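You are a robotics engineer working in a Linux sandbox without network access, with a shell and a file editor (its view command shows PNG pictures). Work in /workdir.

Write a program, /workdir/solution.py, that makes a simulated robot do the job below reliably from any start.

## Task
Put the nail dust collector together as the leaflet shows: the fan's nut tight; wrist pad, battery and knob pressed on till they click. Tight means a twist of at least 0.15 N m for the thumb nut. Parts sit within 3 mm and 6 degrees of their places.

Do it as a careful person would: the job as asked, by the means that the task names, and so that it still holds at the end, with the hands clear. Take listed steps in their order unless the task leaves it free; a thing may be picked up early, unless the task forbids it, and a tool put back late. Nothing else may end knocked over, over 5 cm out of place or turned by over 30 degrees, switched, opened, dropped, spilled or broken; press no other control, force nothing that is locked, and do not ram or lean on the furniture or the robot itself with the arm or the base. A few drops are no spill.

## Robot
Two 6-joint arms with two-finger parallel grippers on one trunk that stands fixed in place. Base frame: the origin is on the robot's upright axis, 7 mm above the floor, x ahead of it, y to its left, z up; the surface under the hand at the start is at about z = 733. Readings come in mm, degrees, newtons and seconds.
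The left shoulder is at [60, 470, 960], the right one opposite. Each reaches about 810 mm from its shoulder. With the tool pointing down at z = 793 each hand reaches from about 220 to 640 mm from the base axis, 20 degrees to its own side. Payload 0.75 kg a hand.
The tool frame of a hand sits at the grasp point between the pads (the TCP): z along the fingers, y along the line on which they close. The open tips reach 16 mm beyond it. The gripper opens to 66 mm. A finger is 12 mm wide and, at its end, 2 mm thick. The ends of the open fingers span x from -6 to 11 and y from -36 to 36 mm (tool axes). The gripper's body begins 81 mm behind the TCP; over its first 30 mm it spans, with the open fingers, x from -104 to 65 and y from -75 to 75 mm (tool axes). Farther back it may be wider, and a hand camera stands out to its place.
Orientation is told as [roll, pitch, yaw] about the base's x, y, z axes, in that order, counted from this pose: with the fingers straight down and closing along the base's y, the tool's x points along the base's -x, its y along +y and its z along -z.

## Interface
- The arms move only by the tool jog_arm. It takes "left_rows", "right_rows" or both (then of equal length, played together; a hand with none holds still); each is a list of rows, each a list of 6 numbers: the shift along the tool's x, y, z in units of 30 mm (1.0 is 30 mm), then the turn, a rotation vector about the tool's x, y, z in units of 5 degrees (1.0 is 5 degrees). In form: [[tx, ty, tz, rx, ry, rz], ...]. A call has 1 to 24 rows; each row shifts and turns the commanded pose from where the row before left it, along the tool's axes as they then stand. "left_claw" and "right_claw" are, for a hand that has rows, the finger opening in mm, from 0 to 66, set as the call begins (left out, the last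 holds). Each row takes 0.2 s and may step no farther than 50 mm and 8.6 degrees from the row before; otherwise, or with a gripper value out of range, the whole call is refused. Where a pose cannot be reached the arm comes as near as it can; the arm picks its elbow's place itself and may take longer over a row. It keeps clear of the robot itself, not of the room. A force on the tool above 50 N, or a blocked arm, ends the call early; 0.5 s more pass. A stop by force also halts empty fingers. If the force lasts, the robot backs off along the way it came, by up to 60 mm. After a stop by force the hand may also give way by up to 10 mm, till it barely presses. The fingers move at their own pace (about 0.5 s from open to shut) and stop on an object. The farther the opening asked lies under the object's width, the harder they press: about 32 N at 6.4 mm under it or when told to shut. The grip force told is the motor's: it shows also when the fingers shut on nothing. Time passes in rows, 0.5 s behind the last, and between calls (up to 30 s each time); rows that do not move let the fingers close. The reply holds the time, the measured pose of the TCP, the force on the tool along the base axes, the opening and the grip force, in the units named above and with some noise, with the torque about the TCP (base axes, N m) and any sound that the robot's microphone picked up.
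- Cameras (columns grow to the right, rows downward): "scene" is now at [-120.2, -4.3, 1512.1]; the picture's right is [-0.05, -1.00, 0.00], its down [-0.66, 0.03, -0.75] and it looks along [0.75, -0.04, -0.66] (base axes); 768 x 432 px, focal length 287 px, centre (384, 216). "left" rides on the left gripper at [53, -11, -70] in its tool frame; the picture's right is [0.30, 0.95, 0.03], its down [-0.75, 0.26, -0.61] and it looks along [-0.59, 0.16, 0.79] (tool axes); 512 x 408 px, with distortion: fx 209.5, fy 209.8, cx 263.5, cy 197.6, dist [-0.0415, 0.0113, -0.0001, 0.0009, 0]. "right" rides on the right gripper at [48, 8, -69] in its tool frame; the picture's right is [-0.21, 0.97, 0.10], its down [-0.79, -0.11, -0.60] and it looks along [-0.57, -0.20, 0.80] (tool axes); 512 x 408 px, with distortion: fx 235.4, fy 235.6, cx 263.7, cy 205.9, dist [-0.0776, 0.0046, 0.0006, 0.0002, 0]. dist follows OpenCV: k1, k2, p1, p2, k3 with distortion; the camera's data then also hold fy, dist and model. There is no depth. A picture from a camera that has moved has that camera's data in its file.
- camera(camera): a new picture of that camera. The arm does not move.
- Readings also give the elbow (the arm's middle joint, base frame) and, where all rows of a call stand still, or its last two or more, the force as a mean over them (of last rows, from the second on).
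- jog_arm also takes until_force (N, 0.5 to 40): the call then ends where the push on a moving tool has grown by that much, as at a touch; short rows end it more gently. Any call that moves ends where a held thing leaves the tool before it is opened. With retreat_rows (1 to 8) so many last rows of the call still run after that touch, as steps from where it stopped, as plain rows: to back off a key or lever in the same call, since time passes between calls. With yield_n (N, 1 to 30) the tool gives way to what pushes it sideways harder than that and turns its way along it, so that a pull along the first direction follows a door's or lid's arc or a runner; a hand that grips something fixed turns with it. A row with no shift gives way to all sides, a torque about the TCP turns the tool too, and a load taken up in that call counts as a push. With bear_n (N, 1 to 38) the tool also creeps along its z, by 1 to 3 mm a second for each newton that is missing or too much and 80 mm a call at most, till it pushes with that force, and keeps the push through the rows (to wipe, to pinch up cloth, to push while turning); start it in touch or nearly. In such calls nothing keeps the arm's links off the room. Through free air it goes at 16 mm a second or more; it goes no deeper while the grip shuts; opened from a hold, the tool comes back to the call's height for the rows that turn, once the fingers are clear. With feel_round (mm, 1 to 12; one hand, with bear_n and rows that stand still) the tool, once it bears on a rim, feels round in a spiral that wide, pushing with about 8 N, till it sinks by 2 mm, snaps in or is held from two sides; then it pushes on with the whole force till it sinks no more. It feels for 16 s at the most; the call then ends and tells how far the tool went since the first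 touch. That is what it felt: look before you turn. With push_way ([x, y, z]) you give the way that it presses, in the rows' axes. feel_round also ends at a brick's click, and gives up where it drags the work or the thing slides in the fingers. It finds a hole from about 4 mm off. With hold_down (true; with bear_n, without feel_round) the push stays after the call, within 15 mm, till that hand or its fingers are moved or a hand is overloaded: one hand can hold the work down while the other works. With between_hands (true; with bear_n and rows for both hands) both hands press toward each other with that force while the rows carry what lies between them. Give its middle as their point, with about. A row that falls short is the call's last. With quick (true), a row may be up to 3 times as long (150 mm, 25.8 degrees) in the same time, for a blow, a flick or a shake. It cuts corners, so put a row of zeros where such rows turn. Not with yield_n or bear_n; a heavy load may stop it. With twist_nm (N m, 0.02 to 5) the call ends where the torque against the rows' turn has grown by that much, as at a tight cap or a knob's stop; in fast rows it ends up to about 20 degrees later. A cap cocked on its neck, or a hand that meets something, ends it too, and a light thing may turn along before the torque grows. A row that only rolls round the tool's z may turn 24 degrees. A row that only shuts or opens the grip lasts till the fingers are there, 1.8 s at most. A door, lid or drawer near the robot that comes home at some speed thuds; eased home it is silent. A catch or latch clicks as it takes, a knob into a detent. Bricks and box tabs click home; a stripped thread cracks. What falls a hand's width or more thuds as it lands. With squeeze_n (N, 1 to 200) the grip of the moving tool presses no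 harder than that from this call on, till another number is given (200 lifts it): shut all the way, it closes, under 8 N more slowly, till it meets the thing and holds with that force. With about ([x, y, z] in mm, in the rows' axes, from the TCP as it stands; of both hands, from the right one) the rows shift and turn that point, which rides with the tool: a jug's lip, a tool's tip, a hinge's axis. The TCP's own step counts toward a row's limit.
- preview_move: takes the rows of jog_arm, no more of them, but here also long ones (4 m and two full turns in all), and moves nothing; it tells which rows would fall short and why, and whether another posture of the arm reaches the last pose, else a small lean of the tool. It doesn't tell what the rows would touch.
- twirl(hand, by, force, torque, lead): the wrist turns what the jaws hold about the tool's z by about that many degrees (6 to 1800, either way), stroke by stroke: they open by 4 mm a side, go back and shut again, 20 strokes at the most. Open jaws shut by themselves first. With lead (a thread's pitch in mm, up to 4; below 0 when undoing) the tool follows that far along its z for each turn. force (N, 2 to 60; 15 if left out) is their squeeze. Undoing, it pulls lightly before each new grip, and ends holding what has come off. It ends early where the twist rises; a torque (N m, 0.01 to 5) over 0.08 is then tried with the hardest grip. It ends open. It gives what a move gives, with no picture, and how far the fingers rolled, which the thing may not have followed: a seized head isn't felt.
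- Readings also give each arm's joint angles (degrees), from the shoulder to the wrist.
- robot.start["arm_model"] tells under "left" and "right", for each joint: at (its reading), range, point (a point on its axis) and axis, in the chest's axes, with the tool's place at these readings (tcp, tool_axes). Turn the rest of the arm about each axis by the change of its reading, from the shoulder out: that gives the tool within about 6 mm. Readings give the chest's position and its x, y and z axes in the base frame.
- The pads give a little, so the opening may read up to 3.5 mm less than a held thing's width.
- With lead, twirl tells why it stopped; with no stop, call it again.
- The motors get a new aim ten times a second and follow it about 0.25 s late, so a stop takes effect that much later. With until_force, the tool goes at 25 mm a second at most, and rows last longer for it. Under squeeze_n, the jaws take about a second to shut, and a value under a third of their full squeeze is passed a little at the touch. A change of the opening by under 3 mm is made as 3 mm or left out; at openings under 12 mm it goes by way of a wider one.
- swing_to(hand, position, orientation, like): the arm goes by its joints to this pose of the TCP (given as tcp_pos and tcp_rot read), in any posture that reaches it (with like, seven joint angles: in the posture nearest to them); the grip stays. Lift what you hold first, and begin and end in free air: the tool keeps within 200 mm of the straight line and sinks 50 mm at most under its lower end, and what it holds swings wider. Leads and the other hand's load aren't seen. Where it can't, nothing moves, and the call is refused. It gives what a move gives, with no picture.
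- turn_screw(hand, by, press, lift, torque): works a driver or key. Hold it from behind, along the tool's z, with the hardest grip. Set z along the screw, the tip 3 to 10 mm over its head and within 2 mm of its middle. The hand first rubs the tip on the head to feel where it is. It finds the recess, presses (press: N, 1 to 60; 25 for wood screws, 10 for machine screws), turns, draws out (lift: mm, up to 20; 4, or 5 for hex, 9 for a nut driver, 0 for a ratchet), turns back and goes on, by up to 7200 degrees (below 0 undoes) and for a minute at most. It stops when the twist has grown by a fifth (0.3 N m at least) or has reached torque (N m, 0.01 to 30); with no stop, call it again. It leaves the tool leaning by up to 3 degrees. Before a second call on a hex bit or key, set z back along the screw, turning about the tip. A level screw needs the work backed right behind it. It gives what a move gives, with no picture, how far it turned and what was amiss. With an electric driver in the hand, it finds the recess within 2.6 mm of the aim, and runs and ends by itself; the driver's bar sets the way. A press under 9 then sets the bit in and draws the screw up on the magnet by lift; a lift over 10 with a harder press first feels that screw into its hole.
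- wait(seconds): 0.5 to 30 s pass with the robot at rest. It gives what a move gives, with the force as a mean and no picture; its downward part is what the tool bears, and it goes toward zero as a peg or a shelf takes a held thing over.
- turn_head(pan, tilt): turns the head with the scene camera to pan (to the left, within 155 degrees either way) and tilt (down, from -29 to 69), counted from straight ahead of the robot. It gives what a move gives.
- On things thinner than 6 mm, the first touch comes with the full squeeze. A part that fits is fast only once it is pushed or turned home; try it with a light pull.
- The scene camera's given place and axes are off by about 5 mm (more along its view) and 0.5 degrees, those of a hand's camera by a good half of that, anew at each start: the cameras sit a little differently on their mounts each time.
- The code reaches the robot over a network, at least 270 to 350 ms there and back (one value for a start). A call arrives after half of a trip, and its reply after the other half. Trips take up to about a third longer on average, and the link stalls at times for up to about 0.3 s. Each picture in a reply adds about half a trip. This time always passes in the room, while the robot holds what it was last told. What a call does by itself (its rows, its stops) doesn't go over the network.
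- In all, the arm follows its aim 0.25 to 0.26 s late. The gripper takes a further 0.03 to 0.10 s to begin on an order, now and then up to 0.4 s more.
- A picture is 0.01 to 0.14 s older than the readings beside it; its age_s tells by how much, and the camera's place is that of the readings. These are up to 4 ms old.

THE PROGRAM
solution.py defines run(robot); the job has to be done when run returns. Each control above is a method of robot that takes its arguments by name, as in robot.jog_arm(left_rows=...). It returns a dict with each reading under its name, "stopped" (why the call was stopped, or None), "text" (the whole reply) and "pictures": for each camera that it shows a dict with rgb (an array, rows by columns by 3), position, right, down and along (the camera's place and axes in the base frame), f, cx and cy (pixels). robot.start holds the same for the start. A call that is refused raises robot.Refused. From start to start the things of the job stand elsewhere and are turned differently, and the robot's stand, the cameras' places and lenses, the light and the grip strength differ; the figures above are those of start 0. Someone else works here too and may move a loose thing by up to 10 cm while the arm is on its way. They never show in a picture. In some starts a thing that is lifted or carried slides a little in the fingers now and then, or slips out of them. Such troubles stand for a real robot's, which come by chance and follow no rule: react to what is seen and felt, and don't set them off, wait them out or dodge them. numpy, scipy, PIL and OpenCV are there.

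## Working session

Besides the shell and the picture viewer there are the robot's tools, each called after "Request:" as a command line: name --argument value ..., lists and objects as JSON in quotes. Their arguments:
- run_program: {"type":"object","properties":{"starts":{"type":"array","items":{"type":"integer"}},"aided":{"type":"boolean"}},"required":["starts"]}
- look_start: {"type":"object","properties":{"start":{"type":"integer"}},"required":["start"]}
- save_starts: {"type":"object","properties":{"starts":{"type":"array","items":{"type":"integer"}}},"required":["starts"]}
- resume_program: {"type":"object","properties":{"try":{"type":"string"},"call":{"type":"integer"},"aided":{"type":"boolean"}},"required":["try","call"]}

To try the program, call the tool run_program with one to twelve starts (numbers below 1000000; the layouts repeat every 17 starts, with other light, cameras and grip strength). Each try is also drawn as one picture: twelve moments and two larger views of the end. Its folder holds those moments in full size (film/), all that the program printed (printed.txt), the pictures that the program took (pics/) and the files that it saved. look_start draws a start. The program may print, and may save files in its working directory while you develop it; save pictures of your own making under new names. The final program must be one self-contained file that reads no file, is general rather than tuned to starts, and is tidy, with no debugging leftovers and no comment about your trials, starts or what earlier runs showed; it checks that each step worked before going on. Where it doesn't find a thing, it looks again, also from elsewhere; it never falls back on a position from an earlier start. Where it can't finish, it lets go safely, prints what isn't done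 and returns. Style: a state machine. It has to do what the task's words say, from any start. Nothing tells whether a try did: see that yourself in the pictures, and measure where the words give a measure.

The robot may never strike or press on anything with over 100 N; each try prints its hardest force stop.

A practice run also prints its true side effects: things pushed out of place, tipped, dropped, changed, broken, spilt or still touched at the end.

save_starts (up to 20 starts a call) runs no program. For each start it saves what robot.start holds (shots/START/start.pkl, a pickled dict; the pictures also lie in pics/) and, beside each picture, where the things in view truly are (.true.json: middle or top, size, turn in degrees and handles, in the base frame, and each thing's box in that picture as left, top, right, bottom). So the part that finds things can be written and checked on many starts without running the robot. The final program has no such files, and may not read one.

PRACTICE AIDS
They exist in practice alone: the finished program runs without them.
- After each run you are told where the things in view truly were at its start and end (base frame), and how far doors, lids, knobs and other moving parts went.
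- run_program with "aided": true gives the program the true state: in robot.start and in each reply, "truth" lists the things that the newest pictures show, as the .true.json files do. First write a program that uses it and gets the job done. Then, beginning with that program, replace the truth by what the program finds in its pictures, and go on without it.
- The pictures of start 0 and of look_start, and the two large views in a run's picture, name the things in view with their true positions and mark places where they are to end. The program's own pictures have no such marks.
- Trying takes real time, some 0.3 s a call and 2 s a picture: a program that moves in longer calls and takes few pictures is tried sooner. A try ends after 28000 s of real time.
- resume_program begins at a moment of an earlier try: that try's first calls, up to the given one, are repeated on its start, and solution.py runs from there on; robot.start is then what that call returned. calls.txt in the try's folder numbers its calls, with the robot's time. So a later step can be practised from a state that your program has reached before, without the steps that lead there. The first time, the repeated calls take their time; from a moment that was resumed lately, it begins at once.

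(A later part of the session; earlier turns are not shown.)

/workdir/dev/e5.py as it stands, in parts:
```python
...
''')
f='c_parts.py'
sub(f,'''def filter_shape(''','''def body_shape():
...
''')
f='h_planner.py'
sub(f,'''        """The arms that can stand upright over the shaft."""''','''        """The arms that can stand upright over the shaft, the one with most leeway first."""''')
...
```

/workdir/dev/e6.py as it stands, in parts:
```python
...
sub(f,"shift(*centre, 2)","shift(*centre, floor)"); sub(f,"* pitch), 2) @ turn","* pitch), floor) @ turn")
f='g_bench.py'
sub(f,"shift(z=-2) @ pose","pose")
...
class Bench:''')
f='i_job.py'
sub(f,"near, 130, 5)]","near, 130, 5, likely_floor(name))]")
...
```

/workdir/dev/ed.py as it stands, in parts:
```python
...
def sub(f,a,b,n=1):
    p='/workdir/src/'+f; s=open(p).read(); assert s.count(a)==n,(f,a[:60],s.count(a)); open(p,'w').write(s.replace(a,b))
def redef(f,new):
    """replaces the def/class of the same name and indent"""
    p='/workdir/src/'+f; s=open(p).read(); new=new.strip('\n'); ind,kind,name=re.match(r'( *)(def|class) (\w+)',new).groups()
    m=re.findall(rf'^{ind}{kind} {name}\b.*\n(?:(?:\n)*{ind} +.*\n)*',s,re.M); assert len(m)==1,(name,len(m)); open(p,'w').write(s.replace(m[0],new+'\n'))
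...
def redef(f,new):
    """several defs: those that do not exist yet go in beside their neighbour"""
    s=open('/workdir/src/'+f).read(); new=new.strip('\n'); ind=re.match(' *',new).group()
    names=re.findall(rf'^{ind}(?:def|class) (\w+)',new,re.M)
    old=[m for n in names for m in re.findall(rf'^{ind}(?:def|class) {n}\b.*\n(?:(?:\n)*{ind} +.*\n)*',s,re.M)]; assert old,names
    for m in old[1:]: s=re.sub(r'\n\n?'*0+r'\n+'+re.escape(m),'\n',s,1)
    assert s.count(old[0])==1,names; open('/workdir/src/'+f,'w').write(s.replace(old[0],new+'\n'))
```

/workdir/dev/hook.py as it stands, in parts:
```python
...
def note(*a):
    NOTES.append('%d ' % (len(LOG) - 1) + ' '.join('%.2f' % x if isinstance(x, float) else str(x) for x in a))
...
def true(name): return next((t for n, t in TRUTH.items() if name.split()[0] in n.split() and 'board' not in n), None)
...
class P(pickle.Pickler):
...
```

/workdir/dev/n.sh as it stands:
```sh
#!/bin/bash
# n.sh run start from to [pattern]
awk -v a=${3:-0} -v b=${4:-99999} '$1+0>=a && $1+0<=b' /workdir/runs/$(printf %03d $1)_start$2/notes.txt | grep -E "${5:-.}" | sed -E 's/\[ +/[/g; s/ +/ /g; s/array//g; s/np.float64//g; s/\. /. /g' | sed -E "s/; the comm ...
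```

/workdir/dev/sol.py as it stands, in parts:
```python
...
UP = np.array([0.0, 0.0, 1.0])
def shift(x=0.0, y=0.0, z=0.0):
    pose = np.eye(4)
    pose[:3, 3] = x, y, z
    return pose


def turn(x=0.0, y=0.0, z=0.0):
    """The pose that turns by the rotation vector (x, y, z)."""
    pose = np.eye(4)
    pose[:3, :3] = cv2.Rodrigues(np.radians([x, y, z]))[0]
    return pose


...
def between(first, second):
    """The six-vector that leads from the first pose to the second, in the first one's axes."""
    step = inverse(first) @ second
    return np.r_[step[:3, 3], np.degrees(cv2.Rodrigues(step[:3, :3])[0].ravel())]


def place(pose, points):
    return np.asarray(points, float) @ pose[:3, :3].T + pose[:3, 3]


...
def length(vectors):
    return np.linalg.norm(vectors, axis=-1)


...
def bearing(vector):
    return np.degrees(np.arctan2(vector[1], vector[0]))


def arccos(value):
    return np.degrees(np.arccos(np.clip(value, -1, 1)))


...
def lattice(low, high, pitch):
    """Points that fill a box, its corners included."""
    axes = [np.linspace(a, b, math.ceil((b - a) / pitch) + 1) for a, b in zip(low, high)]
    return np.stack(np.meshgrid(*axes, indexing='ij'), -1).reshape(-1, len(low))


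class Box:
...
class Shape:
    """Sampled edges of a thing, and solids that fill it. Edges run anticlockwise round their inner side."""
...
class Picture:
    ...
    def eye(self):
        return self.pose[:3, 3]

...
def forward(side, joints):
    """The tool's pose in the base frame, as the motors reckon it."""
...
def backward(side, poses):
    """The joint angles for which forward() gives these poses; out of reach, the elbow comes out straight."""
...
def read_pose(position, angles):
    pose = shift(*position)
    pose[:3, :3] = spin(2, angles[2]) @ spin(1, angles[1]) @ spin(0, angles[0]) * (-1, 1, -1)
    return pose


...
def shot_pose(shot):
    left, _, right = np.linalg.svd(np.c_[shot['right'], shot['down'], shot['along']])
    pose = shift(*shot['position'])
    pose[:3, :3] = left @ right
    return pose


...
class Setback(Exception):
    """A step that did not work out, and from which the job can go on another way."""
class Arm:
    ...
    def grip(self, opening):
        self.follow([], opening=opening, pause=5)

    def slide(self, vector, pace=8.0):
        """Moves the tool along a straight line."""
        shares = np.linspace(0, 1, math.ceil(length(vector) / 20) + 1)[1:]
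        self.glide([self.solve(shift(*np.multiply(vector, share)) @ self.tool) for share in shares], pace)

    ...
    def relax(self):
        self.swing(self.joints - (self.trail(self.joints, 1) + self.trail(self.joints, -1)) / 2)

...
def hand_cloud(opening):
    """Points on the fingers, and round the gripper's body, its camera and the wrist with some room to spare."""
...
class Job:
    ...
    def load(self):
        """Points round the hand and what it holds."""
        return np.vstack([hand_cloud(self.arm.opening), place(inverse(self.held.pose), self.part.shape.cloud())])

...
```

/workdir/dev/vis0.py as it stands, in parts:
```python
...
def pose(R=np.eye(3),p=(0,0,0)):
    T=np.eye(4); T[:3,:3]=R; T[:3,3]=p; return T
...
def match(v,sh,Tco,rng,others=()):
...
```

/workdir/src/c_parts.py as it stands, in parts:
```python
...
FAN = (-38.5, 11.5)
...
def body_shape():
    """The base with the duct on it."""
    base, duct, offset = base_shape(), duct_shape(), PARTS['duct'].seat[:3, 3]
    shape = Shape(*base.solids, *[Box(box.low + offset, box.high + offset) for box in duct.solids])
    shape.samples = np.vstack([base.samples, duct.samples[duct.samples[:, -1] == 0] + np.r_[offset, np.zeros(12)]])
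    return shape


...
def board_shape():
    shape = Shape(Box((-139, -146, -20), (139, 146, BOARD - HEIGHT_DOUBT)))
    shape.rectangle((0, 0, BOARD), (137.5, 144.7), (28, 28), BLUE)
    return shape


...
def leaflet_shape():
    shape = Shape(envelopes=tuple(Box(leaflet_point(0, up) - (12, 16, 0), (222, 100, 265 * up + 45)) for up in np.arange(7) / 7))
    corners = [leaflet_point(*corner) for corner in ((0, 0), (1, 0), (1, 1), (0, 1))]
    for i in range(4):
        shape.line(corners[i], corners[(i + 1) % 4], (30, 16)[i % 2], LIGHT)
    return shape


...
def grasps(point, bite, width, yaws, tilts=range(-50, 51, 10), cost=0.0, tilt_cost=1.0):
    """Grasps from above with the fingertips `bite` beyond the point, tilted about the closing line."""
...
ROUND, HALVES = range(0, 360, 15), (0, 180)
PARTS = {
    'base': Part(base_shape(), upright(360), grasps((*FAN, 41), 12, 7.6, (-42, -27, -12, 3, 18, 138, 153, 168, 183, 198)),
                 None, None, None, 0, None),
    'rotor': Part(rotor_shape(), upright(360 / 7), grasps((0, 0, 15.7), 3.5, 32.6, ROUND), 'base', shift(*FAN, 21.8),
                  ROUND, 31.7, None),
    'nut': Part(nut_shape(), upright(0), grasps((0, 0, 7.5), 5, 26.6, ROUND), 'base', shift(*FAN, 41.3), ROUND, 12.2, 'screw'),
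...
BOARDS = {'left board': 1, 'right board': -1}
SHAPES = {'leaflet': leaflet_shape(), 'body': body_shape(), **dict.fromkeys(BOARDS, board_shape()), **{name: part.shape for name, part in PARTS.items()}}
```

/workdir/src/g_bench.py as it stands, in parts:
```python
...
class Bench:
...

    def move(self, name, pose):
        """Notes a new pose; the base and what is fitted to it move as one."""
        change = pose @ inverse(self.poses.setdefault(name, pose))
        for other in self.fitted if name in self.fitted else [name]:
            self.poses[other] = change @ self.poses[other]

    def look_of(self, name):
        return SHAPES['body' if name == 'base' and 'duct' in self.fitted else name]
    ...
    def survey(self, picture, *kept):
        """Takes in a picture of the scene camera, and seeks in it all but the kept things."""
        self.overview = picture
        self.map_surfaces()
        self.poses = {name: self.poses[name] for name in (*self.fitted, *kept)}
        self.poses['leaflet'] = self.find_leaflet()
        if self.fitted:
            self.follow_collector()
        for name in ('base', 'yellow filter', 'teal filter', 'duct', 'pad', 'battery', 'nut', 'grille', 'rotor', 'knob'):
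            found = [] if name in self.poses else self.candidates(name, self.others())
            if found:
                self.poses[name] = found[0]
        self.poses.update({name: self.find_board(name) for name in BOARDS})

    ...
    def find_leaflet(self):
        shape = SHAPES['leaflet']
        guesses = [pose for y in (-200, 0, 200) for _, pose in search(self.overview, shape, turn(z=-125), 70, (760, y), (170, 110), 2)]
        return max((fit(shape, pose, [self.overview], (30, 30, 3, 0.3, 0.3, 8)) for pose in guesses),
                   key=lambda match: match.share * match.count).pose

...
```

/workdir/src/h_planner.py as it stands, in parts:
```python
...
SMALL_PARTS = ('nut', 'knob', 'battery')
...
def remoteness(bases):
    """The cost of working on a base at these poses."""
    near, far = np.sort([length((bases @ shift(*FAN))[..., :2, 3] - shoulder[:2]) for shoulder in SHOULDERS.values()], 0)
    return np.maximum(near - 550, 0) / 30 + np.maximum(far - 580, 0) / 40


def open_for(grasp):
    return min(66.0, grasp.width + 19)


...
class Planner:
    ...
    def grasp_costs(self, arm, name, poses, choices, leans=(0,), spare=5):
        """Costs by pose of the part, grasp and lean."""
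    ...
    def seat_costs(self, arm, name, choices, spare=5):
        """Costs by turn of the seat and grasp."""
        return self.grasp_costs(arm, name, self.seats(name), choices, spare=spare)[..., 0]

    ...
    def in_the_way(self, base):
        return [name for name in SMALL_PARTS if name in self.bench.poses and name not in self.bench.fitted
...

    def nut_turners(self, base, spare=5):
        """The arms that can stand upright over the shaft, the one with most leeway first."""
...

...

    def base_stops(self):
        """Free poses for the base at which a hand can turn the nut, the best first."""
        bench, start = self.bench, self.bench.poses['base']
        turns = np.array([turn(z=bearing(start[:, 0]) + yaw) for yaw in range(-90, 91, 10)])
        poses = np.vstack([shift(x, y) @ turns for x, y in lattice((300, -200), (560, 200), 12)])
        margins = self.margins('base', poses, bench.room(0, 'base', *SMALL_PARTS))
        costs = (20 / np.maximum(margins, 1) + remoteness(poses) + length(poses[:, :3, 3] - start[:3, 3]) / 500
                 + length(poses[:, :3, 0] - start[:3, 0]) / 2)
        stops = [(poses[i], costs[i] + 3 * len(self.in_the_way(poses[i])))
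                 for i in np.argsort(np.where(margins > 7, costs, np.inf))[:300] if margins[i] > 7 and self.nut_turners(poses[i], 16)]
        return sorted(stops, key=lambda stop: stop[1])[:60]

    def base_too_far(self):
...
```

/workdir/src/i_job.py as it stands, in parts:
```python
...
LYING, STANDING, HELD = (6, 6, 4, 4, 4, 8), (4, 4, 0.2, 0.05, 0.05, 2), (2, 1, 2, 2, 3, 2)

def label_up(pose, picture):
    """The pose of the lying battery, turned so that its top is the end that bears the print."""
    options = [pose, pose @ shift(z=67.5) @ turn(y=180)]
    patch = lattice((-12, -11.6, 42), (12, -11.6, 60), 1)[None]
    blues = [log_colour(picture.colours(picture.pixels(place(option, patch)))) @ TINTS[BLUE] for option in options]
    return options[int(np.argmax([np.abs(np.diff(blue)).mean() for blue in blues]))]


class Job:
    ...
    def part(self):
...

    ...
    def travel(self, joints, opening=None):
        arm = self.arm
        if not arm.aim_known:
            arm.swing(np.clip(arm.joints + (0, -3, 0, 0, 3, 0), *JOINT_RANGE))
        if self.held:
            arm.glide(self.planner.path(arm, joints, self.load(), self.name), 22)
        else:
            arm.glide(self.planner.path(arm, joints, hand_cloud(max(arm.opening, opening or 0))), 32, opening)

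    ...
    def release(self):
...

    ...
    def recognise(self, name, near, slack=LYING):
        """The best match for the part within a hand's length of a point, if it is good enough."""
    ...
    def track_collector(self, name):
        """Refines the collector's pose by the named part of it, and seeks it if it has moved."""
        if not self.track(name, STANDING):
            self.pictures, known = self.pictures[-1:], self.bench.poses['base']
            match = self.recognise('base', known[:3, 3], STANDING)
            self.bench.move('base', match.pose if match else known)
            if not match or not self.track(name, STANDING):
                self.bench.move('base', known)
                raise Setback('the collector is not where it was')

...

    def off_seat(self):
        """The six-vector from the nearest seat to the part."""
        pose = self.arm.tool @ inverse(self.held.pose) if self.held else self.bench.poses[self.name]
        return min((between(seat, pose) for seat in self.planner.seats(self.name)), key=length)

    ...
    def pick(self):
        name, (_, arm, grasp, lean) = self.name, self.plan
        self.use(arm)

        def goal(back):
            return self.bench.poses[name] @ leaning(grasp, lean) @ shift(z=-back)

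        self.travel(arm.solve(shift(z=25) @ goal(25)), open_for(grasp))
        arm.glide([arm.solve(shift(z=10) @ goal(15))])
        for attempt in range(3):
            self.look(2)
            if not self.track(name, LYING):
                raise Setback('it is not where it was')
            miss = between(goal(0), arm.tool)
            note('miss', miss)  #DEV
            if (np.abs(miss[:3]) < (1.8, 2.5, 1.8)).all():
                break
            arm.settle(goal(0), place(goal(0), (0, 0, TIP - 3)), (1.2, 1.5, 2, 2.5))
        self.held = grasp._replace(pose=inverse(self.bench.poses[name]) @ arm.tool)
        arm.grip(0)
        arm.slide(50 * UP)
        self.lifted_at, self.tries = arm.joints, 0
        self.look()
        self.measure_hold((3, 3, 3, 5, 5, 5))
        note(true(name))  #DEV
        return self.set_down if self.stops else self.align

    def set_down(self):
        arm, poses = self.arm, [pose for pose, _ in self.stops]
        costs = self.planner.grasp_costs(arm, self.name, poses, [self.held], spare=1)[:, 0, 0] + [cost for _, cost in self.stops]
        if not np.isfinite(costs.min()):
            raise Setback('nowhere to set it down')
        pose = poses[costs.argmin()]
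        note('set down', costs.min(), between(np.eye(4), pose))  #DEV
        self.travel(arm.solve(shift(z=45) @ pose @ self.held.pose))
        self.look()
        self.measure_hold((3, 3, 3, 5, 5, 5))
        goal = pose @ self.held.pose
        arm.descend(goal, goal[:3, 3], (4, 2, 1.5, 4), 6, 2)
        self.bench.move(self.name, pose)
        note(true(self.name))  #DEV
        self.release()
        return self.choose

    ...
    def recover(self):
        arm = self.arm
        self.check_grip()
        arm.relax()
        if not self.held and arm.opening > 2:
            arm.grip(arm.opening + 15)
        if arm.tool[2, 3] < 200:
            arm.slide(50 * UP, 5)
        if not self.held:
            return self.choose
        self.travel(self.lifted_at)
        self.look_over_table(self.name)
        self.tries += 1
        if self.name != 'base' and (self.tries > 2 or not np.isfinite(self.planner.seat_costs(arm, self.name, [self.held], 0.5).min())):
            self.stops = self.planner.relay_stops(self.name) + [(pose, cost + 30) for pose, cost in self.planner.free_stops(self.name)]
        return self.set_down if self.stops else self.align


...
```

View /workdir/pics/a.png

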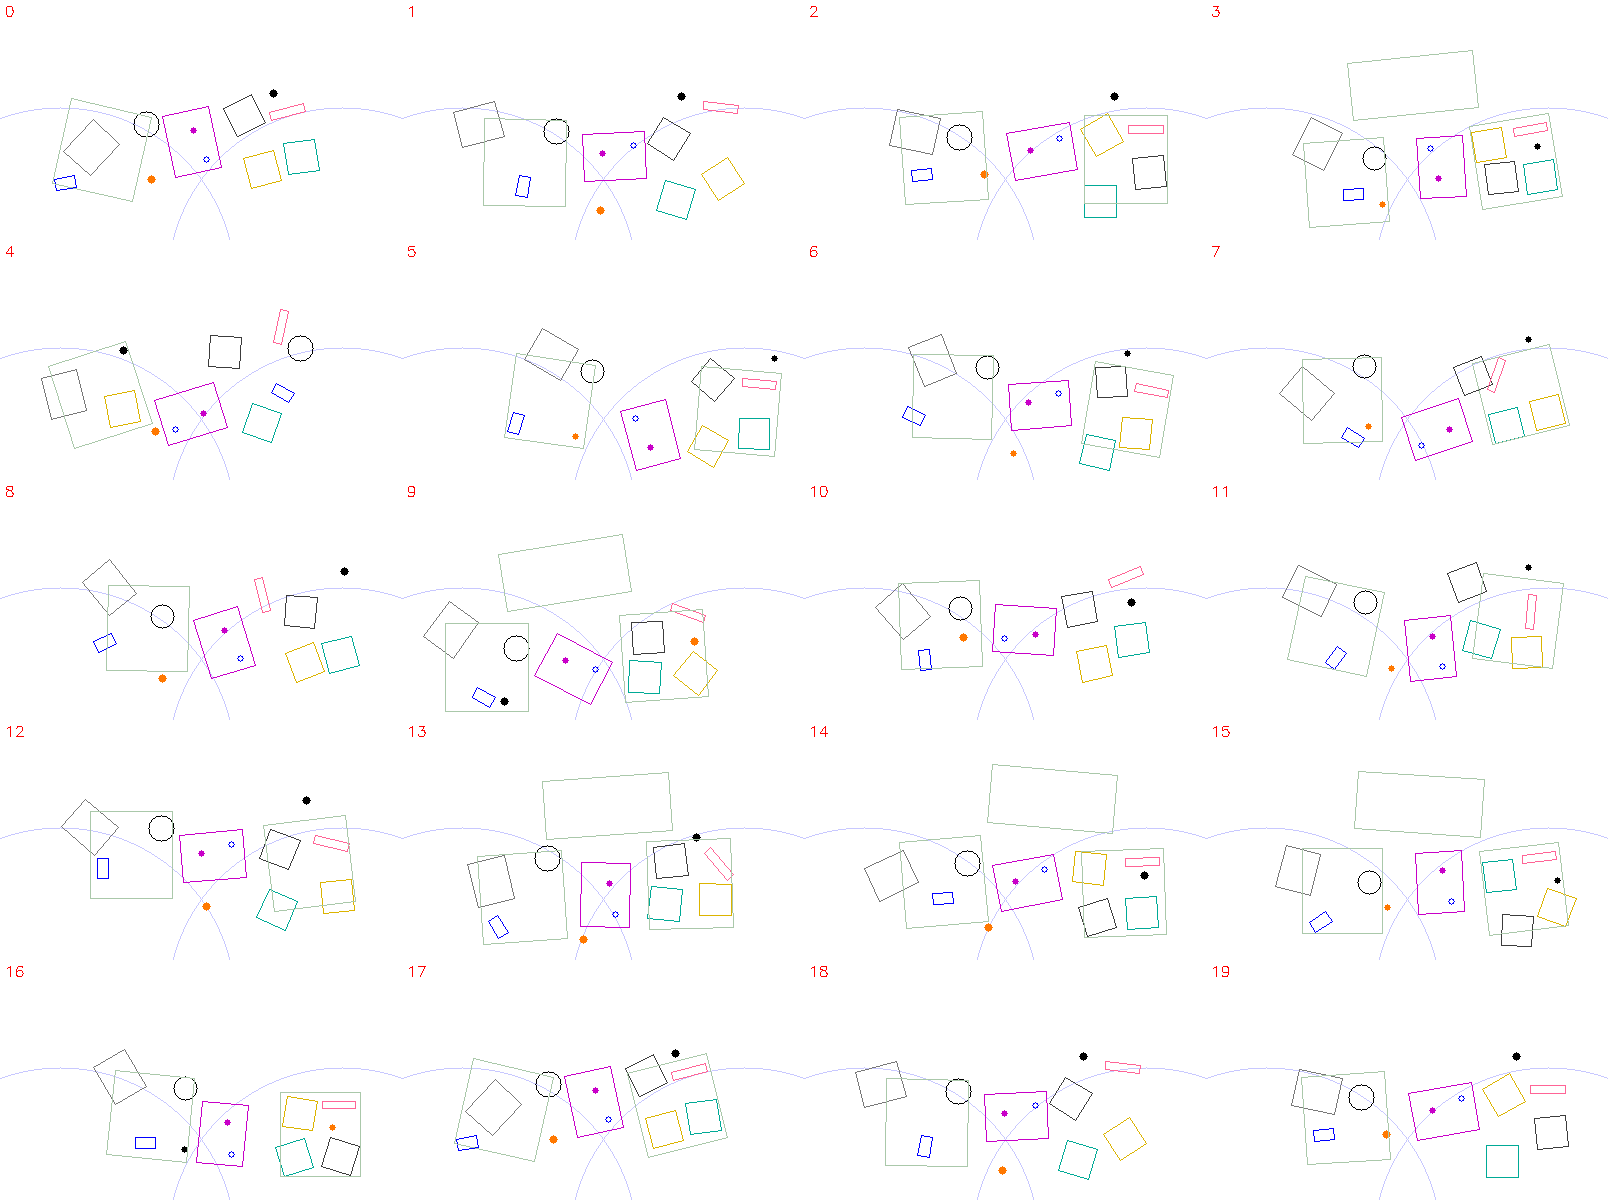

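```bash
cd /workdir/dev; python - <<'E'
from dv import *
for s in(0,7):
    L=load(18,s)
    for i,(n,k,o) in enumerate(L):
        if 'out of reach' in o['text']:
            side='left' if 'left_rows' in k else 'right'
            print(s,i,len(k[side+'_rows']),backward(side,read_pose(o[side+'_tcp_pos'],o[side+'_tcp_rot'])),[l[:260] for l in o['text'].split('\n') if 'out of reach' in l])
print([j['range'] for j in L[0][2]['arm_model']['left']['joints']])
E
W=150 ./n.sh 18 0 85 100;  W=150 ./n.sh 18 3 108 128 | grep -v "moved [01]"
```

```text
0 89 7 [-64.39  31.74 104.62  33.57  45.46  77.03] ["left hand out of reach, approached as far as the arm can: row 6 (row 6: the arm would meet the robot's body; short by 11.0 mm and 1.0 degrees)"]
0 97 7 [-64.45  31.99 104.42  33.51  45.67  76.9 ] ["left hand out of reach, approached as far as the arm can: row 6 (row 6: the arm would meet the robot's body; short by 11.0 mm and 1.0 degrees)"]
7 51 6 [ 66.71  29.   108.75 -52.01  26.38 -95.78] ["right hand out of reach, approached as far as the arm can: row 5 (row 5: the arm would meet the robot's body; short by 12.0 mm and 1.0 degrees)"]
85 follow [0.79, 0.79, 0.68, 0.47] [-0.2 0 0 0 0 0 ]
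85 == set_down rotor left
85 set down 9.18 [315. 135. 0 0 0 20.]
87 hold 0 0 0.79 119 [-0.2 0.1 0.1 0.1 0.3 0.1] w 33.20
89 SETBACK out of reach
89 == recover rotor left
93 follow [0.79, 0.8, 0.69, 0.52] [-0.1 0 0 0 0 0 ]
93 == set_down rotor left
93 set down 9.17 [315. 135. 0 0 0 20.]
95 hold 0 0 0.77 120 [0 0 0 0 0 -0.2] w 33.20
97 SETBACK out of reach
97 cpu 40.71
109 track nut 0.84 0.84 75 all 0.74 148 [-0.6 0.9 4. 1.1 -0.8 0.1]
109 == prepare nut left
109 plan 2.37 left tilt 20.00 lean 0 at [-1. -0.3 20.4]
109 == pick nut left
112 track nut 0.87 0.87 70 all 0.66 219 [0.3 -0.6 -1.2 -0.5 0.6 0 ]
112 miss [-4.3 -0.8 -25.9 0 -0.6 0.2]
116 settled 4 [-0.5 0 -0.6 -0.6 -0.6 -0.2]
117 track nut 0.91 0.91 66 all 0.69 209 [0.1 0 -0.1 0.3 0.7 0 ]
117 miss [1. 0.5 0.2 1.2 -1. -0.2]
119 SETBACK stopped in row 13 (left hand): the held thing left the tool
119 == recover nut left
119 SETBACK it is not in the fingers
119 == recover nut left
121 == choose nut left
123 follow [0.86, 0.87, 0.52, 0.52] [-2.8 3.1 -0.4 0 0 -0.1]
123 == find nut left
125 recognise nut 0.72 76 75 [320.6 80.9 3.3 -0.8 -0.2 0 ] moved 4.67
127 track nut 0.88 0.88 75 all 0.77 151 [-0.3 0.2 3. 0.4 -0.2 0 ]
127 == prepare nut left
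127 plan 2.48 left tilt 20.00 lean 0 at [0.5 0.9 20.4]
127 == pick nut leftTraceback (most recent call last):
  File "<stdin>", line 8, in <module>
KeyError: 'joints'
```

```bash
cd /workdir/dev; python - <<'E'
from dv import *
for side,q in(('left',[-64.39,31.74,104.62,33.57,45.46,77.03]),('right',[66.71,29.,108.75,-52.01,26.38,-95.78])):
    T=forward(side,np.array(q)); P=place(T,hand_cloud(30)); P=P[np.argsort(P[:,0])[:4]]; print(T[:3,3],T[:3,0],T[:3,2]); print(P)
L=load(18,0); c=L[4][2]['pictures']['scene']; im=c['rgb'].astype(int); pose=shot_pose(c)
for u in(200,384,560):
    col=im[:,u].sum(1); v=250+np.argmin(np.diff(col[250:])); r=pose[:3,:3]@[(u-c['cx'])/c['f'],(v+.5-c['cy'])/c['f'],1]
    print(u,v,col[v-3:v+14:2],[pose[:3,3]+r*(z-pose[2,3])/r[2] for z in(833,)])
E
```

```text
[315.29 119.58 783.49] [0.89 0.22 0.4 ] [ 0.38  0.12 -0.92]
[[152.48 158.22 849.99]
 [162.56 119.52 849.03]
 [168.77 163.44 810.54]
 [172.63  80.82 848.07]]
[313.71 -57.57 802.31] [0.75 0.38 0.53] [ 0.48  0.23 -0.85]
[[138.28 -55.32 842.87]
 [144.47 -89.55 981.16]
 [156.17 -91.1  843.34]
 [158.91 -45.48 806.45]]
200 303 [411 427 154 149 160 178 182 182 182] [array([185.87, 453.31, 833.  ])]
384 303 [579 590 233 333 326 329 332 334 337] [array([186.17,   0.3 , 833.  ])]
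560 290 [541 547 370 228 227 219 217 203 201] [array([ 221.37, -447.33,  833.  ])]
```

```bash
cd /workdir/dev; cat > p.py <<'E'
from ed import *
redef('g_bench.py','''
    def move(self, name, pose):
        """Notes a new pose; the base and what is fitted to it move as one."""
        change = pose @ np.linalg.inv(self.poses.setdefault(name, pose))
        for other in self.fitted if name in self.fitted else [name]:
            self.poses[other] = change @ self.poses[other]
''')
sub('g_bench.py',"        self.poses['leaflet'] = self.find_leaflet()\n","        self.poses.update(trunk=np.eye(4), leaflet=self.find_leaflet())\n")
sub('c_parts.py',"SHAPES = {'leaflet': leaflet_shape(), 'body': body_shape(), **dict.fromkeys(BOARDS, board_shape()), **{name: part.shape for name, part in PARTS.items()}}",
"""SHAPES = {'trunk': Shape(Box((100, -700, 0), (178, 700, 140))), 'leaflet': leaflet_shape(), 'body': body_shape(),
          **dict.fromkeys(BOARDS, board_shape()), **{name: part.shape for name, part in PARTS.items()}}""")
sub('c_parts.py',"""grasps((*FAN, 41), 12, 7.6, (-42, -27, -12, 3, 18, 138, 153, 168, 183, 198)),
                 None""","grasps((*FAN, 36), 8, 7.6, ROUND), None")
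redef('h_planner.py','''
    def base_stops(self):
        """Free poses to which the base can be slid and at which a hand can turn the nut, the best first."""
        start, room = self.bench.poses['base'], self.bench.room(0, 'base', *SMALL_PARTS)
        pulls = lattice((300, -180, 0), (520, 180, 0), 10) - start[:3, 3] * (1, 1, 0)
        halfway, poses = (np.array([dragged(start, pull * share) for pull in pulls]) for share in (0.5, 1))
        margins = self.margins('base', poses, room)
        costs = 30 / (margins + 1) + 20 / (self.margins('base', halfway, room) + 4) + remoteness(poses) + length(pulls) / 500
        stops = [(poses[i], costs[i] + 3 * len(self.in_the_way(poses[i])))
                 for i in np.flatnonzero(margins > 3) if self.nut_turners(poses[i], 16)]
        return sorted(stops, key=lambda stop: stop[1])[:60]
''')
sub('h_planner.py','''def open_for(''','''def dragged(base, pull):
    """The pose of the base after that pull on its shaft; it trails a little."""
    shaft = place(base, (*FAN, 0))
    return shift(*(shaft + pull)) @ turn(z=np.cross(shaft - base[:3, 3], pull)[2] / 400) @ shift(*-shaft) @ base


def open_for(''')
sub('i_job.py','''        arm.grip(0)
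        arm.slide(50 * UP)
''','''        arm.grip(0)
        return self.drag if name == 'base' else self.lift

    def drag(self):
        """Slides the base over the table by its shaft."""
        start, goal = self.bench.poses['base'], self.best_stop()
        self.check_grip()
        self.arm.slide(place(goal, (*FAN, 1.5)) - place(start, (*FAN, 0)), 6)
        self.bench.move('base', goal)
        note('dragged', between(np.eye(4), start), between(np.eye(4), goal), self.arm.force, true('base'))  #DEV
        self.arm.relax()
        self.release()
        return self.choose

    def lift(self):
        arm = self.arm
        arm.slide(50 * UP)
''')
sub('i_job.py','        note(true(name))  #DEV\n','        note(true(self.name))  #DEV\n')
sub('i_job.py','''        arm, poses = self.arm, [pose for pose, _ in self.stops]
        costs = self.planner.grasp_costs(arm, self.name, poses, [self.held], spare=1)[:, 0, 0] + [cost for _, cost in self.stops]
        if not np.isfinite(costs.min()):
            raise Setback('nowhere to set it down')
        pose = poses[costs.argmin()]
        note('set down', costs.min(), between(np.eye(4), pose))  #DEV
''','''        arm, pose = self.arm, self.best_stop()
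        note('set down', between(np.eye(4), pose))  #DEV
''')
sub('i_job.py','''    def off_seat(self):''','''    def best_stop(self):
        poses = [pose for pose, _ in self.stops]
        costs = self.planner.grasp_costs(self.arm, self.name, poses, [self.held], spare=1)[:, 0, 0] + [cost for _, cost in self.stops]
        if not np.isfinite(costs.min()):
            raise Setback('there is nowhere to put it')
        return poses[costs.argmin()]

    def off_seat(self):''')
sub('i_job.py','''        arm = self.arm
        self.check_grip()
        arm.relax()
''','''        arm = self.arm
        if self.name == 'base' or not self.gripping():
            self.held = None
        arm.relax()
''')
redef('i_job.py','''
    def gripping(self):
        return bool(self.held) and self.arm.opening > max(1.2, self.held.width - 6)

    def check_grip(self):
        if not self.gripping():
            raise Setback('it is not in the fingers')
''')
sub('i_job.py',"if self.name != 'base' and (self.tries > 2 or not np.isfinite(self.planner.seat_costs(arm, self.name, [self.held], 0.5).min())):","if self.tries > 2 or not np.isfinite(self.planner.seat_costs(arm, self.name, [self.held], 0.5).min()):")
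sub('i_job.py','''            match = self.recognise('base', known[:3, 3], STANDING)
            self.bench.move('base', match.pose if match else known)
''','''            match = self.recognise('base', known[:3, 3])
            self.bench.move('base', levelled(match.pose) if match else known)
''')
sub('i_job.py','''def label_up(''','''def levelled(pose):
    """The pose set flat on the table, unless it is clearly tilted."""
    return shift(*pose[:2, 3]) @ turn(z=bearing(pose[:, 0])) if arccos(pose[2, 2]) < 1.5 else pose


def label_up(''')
E
python p.py && python build.py hook.py
```

```text
(no output)
```

Request:
run_program --starts '[0,3]' --aided true

```text
start 0: the program ran to its end; ended at 920 s after 401 calls; force stops 0; side effects: none; picture: runs/019_start0/film.png
truly, at the start (base frame, mm): dust collector base middle [526.0, 29.0, 759.0], turned -168.0 degrees; black fan rotor middle [584.0, 183.0, 748.0], turned -47.0 degrees; white fan duct middle [508.0, 364.0, 777.0], turned 47.0 degrees; teal carbon filter middle [477.0, -335.0, 746.0], turned 8.0 degrees; yellow pleated filter middle [435.0, -205.0, 746.0], turned 104.0 degrees; metal grille middle [615.0, -144.0, 746.0], turned 116.0 degrees; thumb nut middle [403.0, 164.0, 739.0], turned -66.0 degrees; pink wrist pad middle [627.0, -289.0, 756.0], turned -76.0 degrees; blue battery pack middle [389.0, 451.0, 750.0], turned -170.0 degrees; black speed knob middle [690.0, -240.0, 741.0], turned -60.0 degrees; duct board middle [499.0, 330.0, 740.0], turned -103.0 degrees
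truly, at the end (base frame, mm): dust collector base middle [346.0, -49.0, 759.0], turned -165.0 degrees; black fan rotor middle [386.0, -50.0, 764.0], turned -82.0 degrees; white fan duct middle [384.0, -39.0, 788.0], turned -165.0 degrees; teal carbon filter middle [387.0, -51.0, 800.0], turned -165.0 degrees; yellow pleated filter middle [387.0, -50.0, 815.0], turned -165.0 degrees; metal grille middle [615.0, -144.0, 746.0], turned 116.0 degrees; thumb nut middle [386.0, -50.0, 780.0], turned 39.0 degrees; pink wrist pad middle [627.0, -289.0, 756.0], turned -76.0 degrees; blue battery pack middle [389.0, 451.0, 750.0], turned -170.0 degrees; black speed knob middle [690.0, -240.0, 741.0], turned -60.0 degrees; filter board middle [514.0, -249.0, 742.0], turned -76.0 degrees; leaflet middle [795.0, 80.0, 865.0], turned -83.0 degrees; duct board middle [499.0, 330.0, 740.0], turned -103.0 degrees; purple t-shirt middle [906.0, -344.0, 776.0], its own corners (two of the hem, then the upper outer ends) [[798.0, -347.0, 750.0], [918.0, -324.0, 738.0], [818.0, -456.0, 742.0], [822.0, -280.0, 738.0]], the middle of its top edge [1029.0, -351.0, 745.0], 13% lying open; white laundry tub middle [914.0, -355.0, 769.0], turned -85.0 degrees
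teal filter: it does not go in
grille: no grasp reaches it
grille: no grasp reaches it
grille: no grasp reaches it
grille: no grasp reaches it
grille: no grasp reaches it

start 3: the program ran to its end; ended at 919 s after 385 calls; force stops 1, the hardest at 53 N; side effects: dc filter is still touched; picture: runs/019_start3/film.png
truly, at the start (base frame, mm): dust collector base middle [443.0, -115.0, 770.0], turned 3.0 degrees; black fan rotor middle [472.0, 108.0, 759.0], turned 43.0 degrees; white fan duct middle [520.0, 298.0, 787.0], turned -117.0 degrees; teal carbon filter middle [411.0, -445.0, 757.0], turned 9.0 degrees; yellow pleated filter middle [517.0, -273.0, 757.0], turned 98.0 degrees; metal grille middle [407.0, -315.0, 757.0], turned -174.0 degrees; thumb nut middle [318.0, 83.0, 756.0], turned -83.0 degrees; pink wrist pad middle [569.0, -411.0, 767.0], turned 100.0 degrees; blue battery pack middle [351.0, 178.0, 761.0], turned -177.0 degrees; black speed knob middle [512.0, -436.0, 758.0], turned 179.0 degrees; duct board middle [392.0, 202.0, 751.0], turned -86.0 degrees; filter board middle [462.0, -363.0, 753.0], turned -81.0 degrees; leaflet middle [715.0, -21.0, 877.0], turned -84.0 degrees
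truly, at the end (base frame, mm): dust collector base middle [433.0, -134.0, 770.0], turned -6.0 degrees; black fan rotor middle [397.0, -119.0, 775.0], turned -29.0 degrees; white fan duct middle [510.0, -278.0, 793.0], turned -82.0 degrees; teal carbon filter middle [522.0, -278.0, 804.0], turned -82.0 degrees; yellow pleated filter middle [522.0, -279.0, 819.0], turned 98.0 degrees; metal grille middle [367.0, -450.0, 757.0], turned -153.0 degrees; thumb nut middle [397.0, -119.0, 791.0], turned -49.0 degrees; pink wrist pad middle [573.0, -477.0, 767.0], turned 103.0 degrees; blue battery pack middle [351.0, 178.0, 761.0], turned -177.0 degrees; black speed knob middle [517.0, -506.0, 758.0], turned -126.0 degrees; filter board middle [462.0, -437.0, 753.0], turned -77.0 degrees; leaflet middle [715.0, -21.0, 877.0], turned -84.0 degrees; purple t-shirt middle [831.0, -454.0, 787.0], its own corners (two of the hem, then the upper outer ends) [[715.0, -460.0, 755.0], [842.0, -434.0, 749.0], [744.0, -568.0, 753.0], [745.0, -392.0, 749.0]], the middle of its top edge [955.0, -459.0, 757.0], 13% lying open; white laundry tub middle [839.0, -465.0, 779.0], turned -84.0 degrees; duct board middle [392.0, 202.0, 751.0], turned -86.0 degrees
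rotor: it does not go in
yellow filter: it does not go in
yellow filter: it does not go in
yellow filter: the collector is not where it was
yellow filter: stopped in row 15 (right hand): the force on the tool passed its limit at 53 N (the readings are from after the stop); the commanded pose is now the measured one
yellow filter: there is nowhere to put it
```

```bash
cd /workdir/dev; W=170 ./n.sh 19 0 28 400 "dragged|down|felt|sink| in |check [0-9]|SETB|plan|relay" | head -48; echo; W=150 ./n.sh 19 3 28 400 "dragged|down|felt|sink| in |check [0-9]|SETB|plan|bear"
```

```text
37 plan 8.09 left tilt 40.00 lean 0 at [-31.9 7.7 41.6]
50 dragged [531.7 31. 0.3 -0.3 -0.3 -167.4] [350.8 -34.2 0 0 0 -175.6] [2.4 -4.8 -4.6] {'name': 'dust collector base', 'centre': [348.0, -38.0, 759.0], 'size': [207.0, 15
60 plan 2.68 left tilt 20.00 lean 0 at [-7.2 0 28. ]
87 down [0 -0.1 27.4 0 -1.4 -1.5] (T([-38.7, 11.3, 58.3]), 81.0, 2)
88 sink [-0.3 -0.4 18.5 0 -0.2 0 ] [-3. 6.2 0.7] (T([-38.5, 12.3, 49.2]), 83.0, 0)
89 sink [0.2 -0.8 9.9 -0.1 0 0 ] [-3.7 6.5 1.4] (T([-38.5, 12.3, 41.2]), 83.0, 0)
90 sink [0.1 -0.1 0.4 -0.1 -0.2 0 ] [0.6 -1.3 2.2] (T([-38.5, 12.3, 31.1]), 83.0, 0)
92 in [0 0.1 0.8 -0.1 -0.1 0 ] (T([-38.7, 11.3, 32.2]), 83.0, 0)
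96 check 0.74 155 [-0.3 0.2 -0.4 0.2 -0.2 2. ] (T([-38.7, 11.3, 31.1]), 83.0, 0)
103 plan 2.26 left tilt 20.00 lean 0 at [0.3 1. 20.4]
124 down [-0.1 0.4 9.8 -0.9 0.5 2. ] (T([-38.7, 11.3, 57.3]), 132.0, 1)
125 sink [0.1 -0.7 8.7 -0.2 0.2 0.3] [-9.4 15. 8.6] (T([-37.7, 11.4, 55.3]), 130.0, 0)
127 in [-0.1 -0.3 8.6 0.3 0.3 0.3] (T([-38.7, 11.6, 55.3]), 130.0, 0)
131 check 0.84 74 [-0.1 -0.1 8.4 0.3 -0.5 0 ] (T([-38.7, 11.6, 55.3]), 130.0, 0)
191 roll 165 {'twist_nm': 0.1} 77.10 [5. -17. 1.] 23.80 stopped in row 18 (right hand): the torque grew by the amount asked
203 roll -116.11 {'twist_nm': 0.26} -142.20 [14. -3. -5.] 24.10 stopped in row 12 (right hand): the torque grew by the amount asked
209 check 0.93 74 [0.3 0.5 1.6 -0.6 0.6 0 ] (T([-38.6, 11.4, 47.2]), -156.0, 0)
215 plan 1.45 left tilt 0.00 lean 0 at [3. -56.5 69.2]
244 down [-1. 4.3 7.7 0.9 0.1 0.1] (T([-38.4, 4.1, 64.3]), 0.0, 1)
245 bear 5 {'feel_round': 4} [2.2 -3.9 6.8] stopped in row 4 (left hand): it sank and bears again, or is held from two sides
246 felt [-0.1 -1.6 -0.4 0.2 0 0.3] (T([-38.8, -1.1, 56.3]), 0.0, 1)
248 in [0.1 0.8 -0.2 0.8 -0.2 0.3] (T([-38.8, -1.1, 56.3]), 0.0, 1)
252 check 0.86 282 [-0.2 0 -0.8 -0.1 -0.2 -0.4] (T([-38.5, -0.1, 55.3]), 0.0, 0)
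259 plan 1.63 right tilt 0.00 lean 0 at [3. 0 24.3]
280 down [1.3 0.5 38.4 0.3 -0.8 0 ] (T([-39.5, 11.6, 105.5]), -180.0, 1)
281 bear 5 {'feel_round': 4} [-3.7 -3.4 -0.4] stopped in row 4 (right hand): it sank and bears again, or is held from two sides
282 felt [2.3 1.5 21.2 1.2 -1.8 -0.1] (T([-40.8, 10.9, 88.4]), -180.0, 13)
283 sink [0.3 0.4 18.4 0 -0.2 0 ] [-7.3 -9.9 5.1] (T([-42. , 10.2, 85.4]), -180.0, 17)
284 sink [-1.2 0.1 13.9 0 0.2 0.1] [-1.1 -3. 7.4] (T([-40.8, 10.9, 81.4]), -180.0, 16)
285 sink [-0.8 0.2 12.3 0.1 0.1 0 ] [-3.3 -3.1 13.7] (T([-39.8, 10.7, 79.4]), -180.0, 15)
285 SETBACK it does not go in
308 down [-1.4 -0.6 33.6 0.2 0.4 0.4] (T([-40.8, 10.9, 99.5]), 1.0, 2)
309 bear 5 {'feel_round': 4} [0.3 0.9 0.8] stopped in row 4 (right hand): it sank and bears again, or is held from two sides
310 felt [2.6 1.4 0.5 -0.6 -3.1 -0.1] (T([-38. , 13.3, 67.3]), 0.0, 0)
312 in [-0.6 0.3 0.9 -0.2 0.3 -0.2] (T([-38. , 13.3, 67.3]), 0.0, 0)
316 check 0.87 216 [0.1 0.6 1. 0 0.4 -0.1] (T([-38. , 13.3, 67.3]), 0.0, 0)
323 plan 1.50 right tilt 10.00 lean 0 at [-5.1 0 24.4]
348 down [0.8 -0.5 15.2 0.3 0.1 0.1] (T([-38.3, 12.3, 97.5]), 0.0, 0)
349 sink [0.2 -1.3 11.2 -0.2 0.2 0 ] [0.1 1.6 6.3] (T([-38.6, 11.4, 93.4]), 0.0, 0)
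350 sink [-0.5 -1.4 9. -0.3 0.3 0 ] [-1.4 0 7. ] (T([-39.5, 11.6, 91.4]), 0.0, 1)
351 sink [-0.7 -1.5 7.3 -0.4 0.3 0 ] [0.2 0.7 8.3] (T([-39.5, 11.6, 89.4]), 0.0, 1)
352 bear 5 {'feel_round': 4} [-4.1 -4.3 -1.6] stopped in row 4 (right hand): it sank and bears again, or is held from two sides
353 felt [-0.8 -1.6 1. -0.2 0.1 -0.1] (T([-39.5, 11.6, 83.4]), 0.0, 0)
355 in [0 0.1 1.2 0 0.2 -0.2] (T([-39.5, 11.6, 83.4]), 0.0, 0)
359 check 0.86 241 [-0.4 -0.8 0.7 -0.4 -0.7 -0.1] (T([-39.5, 11.6, 82.4]), 0.0, 0)
365 relay inf inf 94
365 SETBACK no grasp reaches it
374 relay inf inf 96

38 plan 3.30 left tilt 30.00 lean 0 at [-7.7 4.5 27.1]
62 down [0.6 -2.5 37. -1. -0.7 -6.8] (T([-38.7, 9.2, 69. ]), -22.0, 1)
63 bear 5 {'feel_round': 4} [-1.9 4.1 6.2] 
64 felt [14.3 -5.6 30.9 -2.5 -2.5 -7. ] (T([-25.7, 2.4, 62.8]), -29.0, 4)
64 SETBACK it does not go in
86 down [0 -0.3 29.7 0 0.2 -5. ] (T([-38.6, 11.3, 61.8]), -20.0, 0)
87 sink [0.5 -1.2 22.3 0.2 0 0 ] [-3. 7.7 1.4] (T([-38.5, 10.9, 53.5]), -16.0, 0)
88 sink [-0.1 -0.6 13.8 -0.1 -0.1 -0.3] [1.6 -3. 2. ] (T([-38.4, 12. , 45.3]), -16.0, 0)
89 sink [1.2 -2.1 7.6 -0.3 -0.3 -0.2] [-2.3 5.4 2.3] (T([-37.4, 11.9, 39.1]), -16.0, 0)
90 sink [-0.3 -1.9 1.3 -0.2 -0.1 -0.6] [1.2 -0.3 1. ] (T([-38.5, 10.9, 33. ]), -16.0, 0)
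92 in [0.1 -1.6 1.4 -0.4 -0.2 -0.7] (T([-38.5, 10.9, 33. ]), -16.0, 0)
96 check 0.70 153 [-0.4 -0.2 -0.6 -0.2 -0.1 5. ] (T([-38.5, 10.9, 31.9]), -16.0, 0)
103 plan 2.67 right tilt 20.00 lean 0 at [-0.5 -0.9 20.4]
125 down [0.8 0.5 8.5 0.2 -0.4 0.4] (T([-38.4, 12. , 56.6]), -140.0, 2)
126 sink [0.4 1. 7.3 0.4 -0.1 -0.1] [-3.6 -4.4 7.5] (T([-38.5, 10.9, 55.6]), -141.0, 0)
128 in [0.3 0.4 7.1 0.4 -0.1 0 ] (T([-38.5, 10.9, 55.6]), -141.0, 0)
132 check 0.85 74 [0.7 -0.2 6.2 -0.1 0 0 ] (T([-38.5, 10.9, 55.6]), -141.0, 0)
190 roll 165 {'twist_nm': 0.1} 19.68 [0 -9. -16.] 23.40 | stopped in row 14 (right hand): the torque grew by the amount asked
202 roll -115.52 {'twist_nm': 0.26} -152.14 [-2. -1. -2.] 23.40 | stopped in row 6 (right hand): the torque grew by the amount asked
208 check 0.89 75 [0.3 0.4 -0.3 0.6 -0.2 0 ] (T([-39.2, 11. , 48.4]), -44.0, 0)
215 plan 3.32 left tilt 20.00 lean 0 at [-4.3 68.1 68.8]
249 down [-1.4 1.3 5.2 -0.2 0.5 0.2] (T([-39.4, 1.7, 62.8]), 0.0, 1)
250 bear 5 {'feel_round': 4} [1.5 -5.4 6.5] | stopped in row 4 (left hand): it sank and bears again, or is held from two sides
251 felt [0.4 -2.4 -1.2 -0.2 -0.2 0.7] (T([-38.1, -1.3, 56.6]), 0.0, 0)
253 in [-0.4 0.4 -1.5 0 0.1 0.7] (T([-38.1, -1.3, 56.6]), 0.0, 0)
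257 check 0.90 280 [-0.3 -1. -1.4 0.2 0 0 ] (T([-38.1, -1.3, 56.6]), 0.0, 0)
264 plan 1.48 right tilt 10.00 lean 0 at [5.1 0 24.4]
296 down [-0.2 -0.6 33.6 0.2 -0.4 0.2] (T([-38. , 9.1, 100.9]), 1.0, 0)
297 bear 5 {'feel_round': 4} [-1.4 -10 8.4] 
298 felt [-4.2 0.9 1.7 -0.6 -0.4 -0.2] (T([-39.4, 13.1, 69. ]), 0.0, 0)
299 sink [0.7 0.1 0.4 0.1 -0.2 0 ] [1.4 0.5 13.3] (T([-38.4, 13.2, 68. ]), 0.0, 0)
301 in [0.6 0 1. -0.4 -0.1 0.1] (T([-38.4, 13.2, 68. ]), 0.0, 0)
305 check 0.88 244 [-0.7 0.7 1.1 -0.1 -1.4 0.2] (T([-38.4, 13.2, 68. ]), 0.0, 0)
311 plan 1.49 right tilt 0.00 lean 0 at [-3. 0 24.3]
339 down [-0.2 -1.5 16.6 -0.2 -0.6 -0.2] (T([-38.2, 11.1, 98.9]), -180.0, 1)
340 bear 5 {'feel_round': 4} [-5.1 -2. 12. ] 
341 felt [1.1 1.1 8.7 -0.8 -0.5 0.3] (T([-37.9, 10.8, 91.6]), -180.0, 1)
342 sink [0.2 -1.1 8.7 -0.5 0.2 0.2] [-3.4 -4.7 8.1] (T([-38. , 11.8, 91.6]), -180.0, 1)
342 SETBACK it does not go in
365 down [2.6 0.3 24.6 -0.9 -0.6 0.2] (T([-28.7, 91.6, 104. ]), 90.0, 2)
366 bear 5 {'feel_round': 4} [-0.9 -1.4 -0.5] | stopped in row 4 (right hand): it sank and bears again, or is held from two sides
367 felt [5.9 1.5 14.3 -1.3 -1. 0.6] (T([-30.1, 95.6, 93.7]), 90.0, 7)
368 sink [2.3 -0.4 12.9 -0.5 -0.7 0.2] [-5. -5.2 3.8] (T([-29.2, 97.7, 92.7]), 90.0, 8)
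368 SETBACK it does not go in
374 SETBACK the collector is not where it was
378 == set_down yellow filter right
378 set down [435. -480 5.5 0 0 180 ]
381 SETBACK stopped in row 15 (right hand): the force on the tool passed its limit at 53 N (the readings are from after the stop)
385 == set_down yellow filter right
385 SETBACK there is nowhere to put it
```

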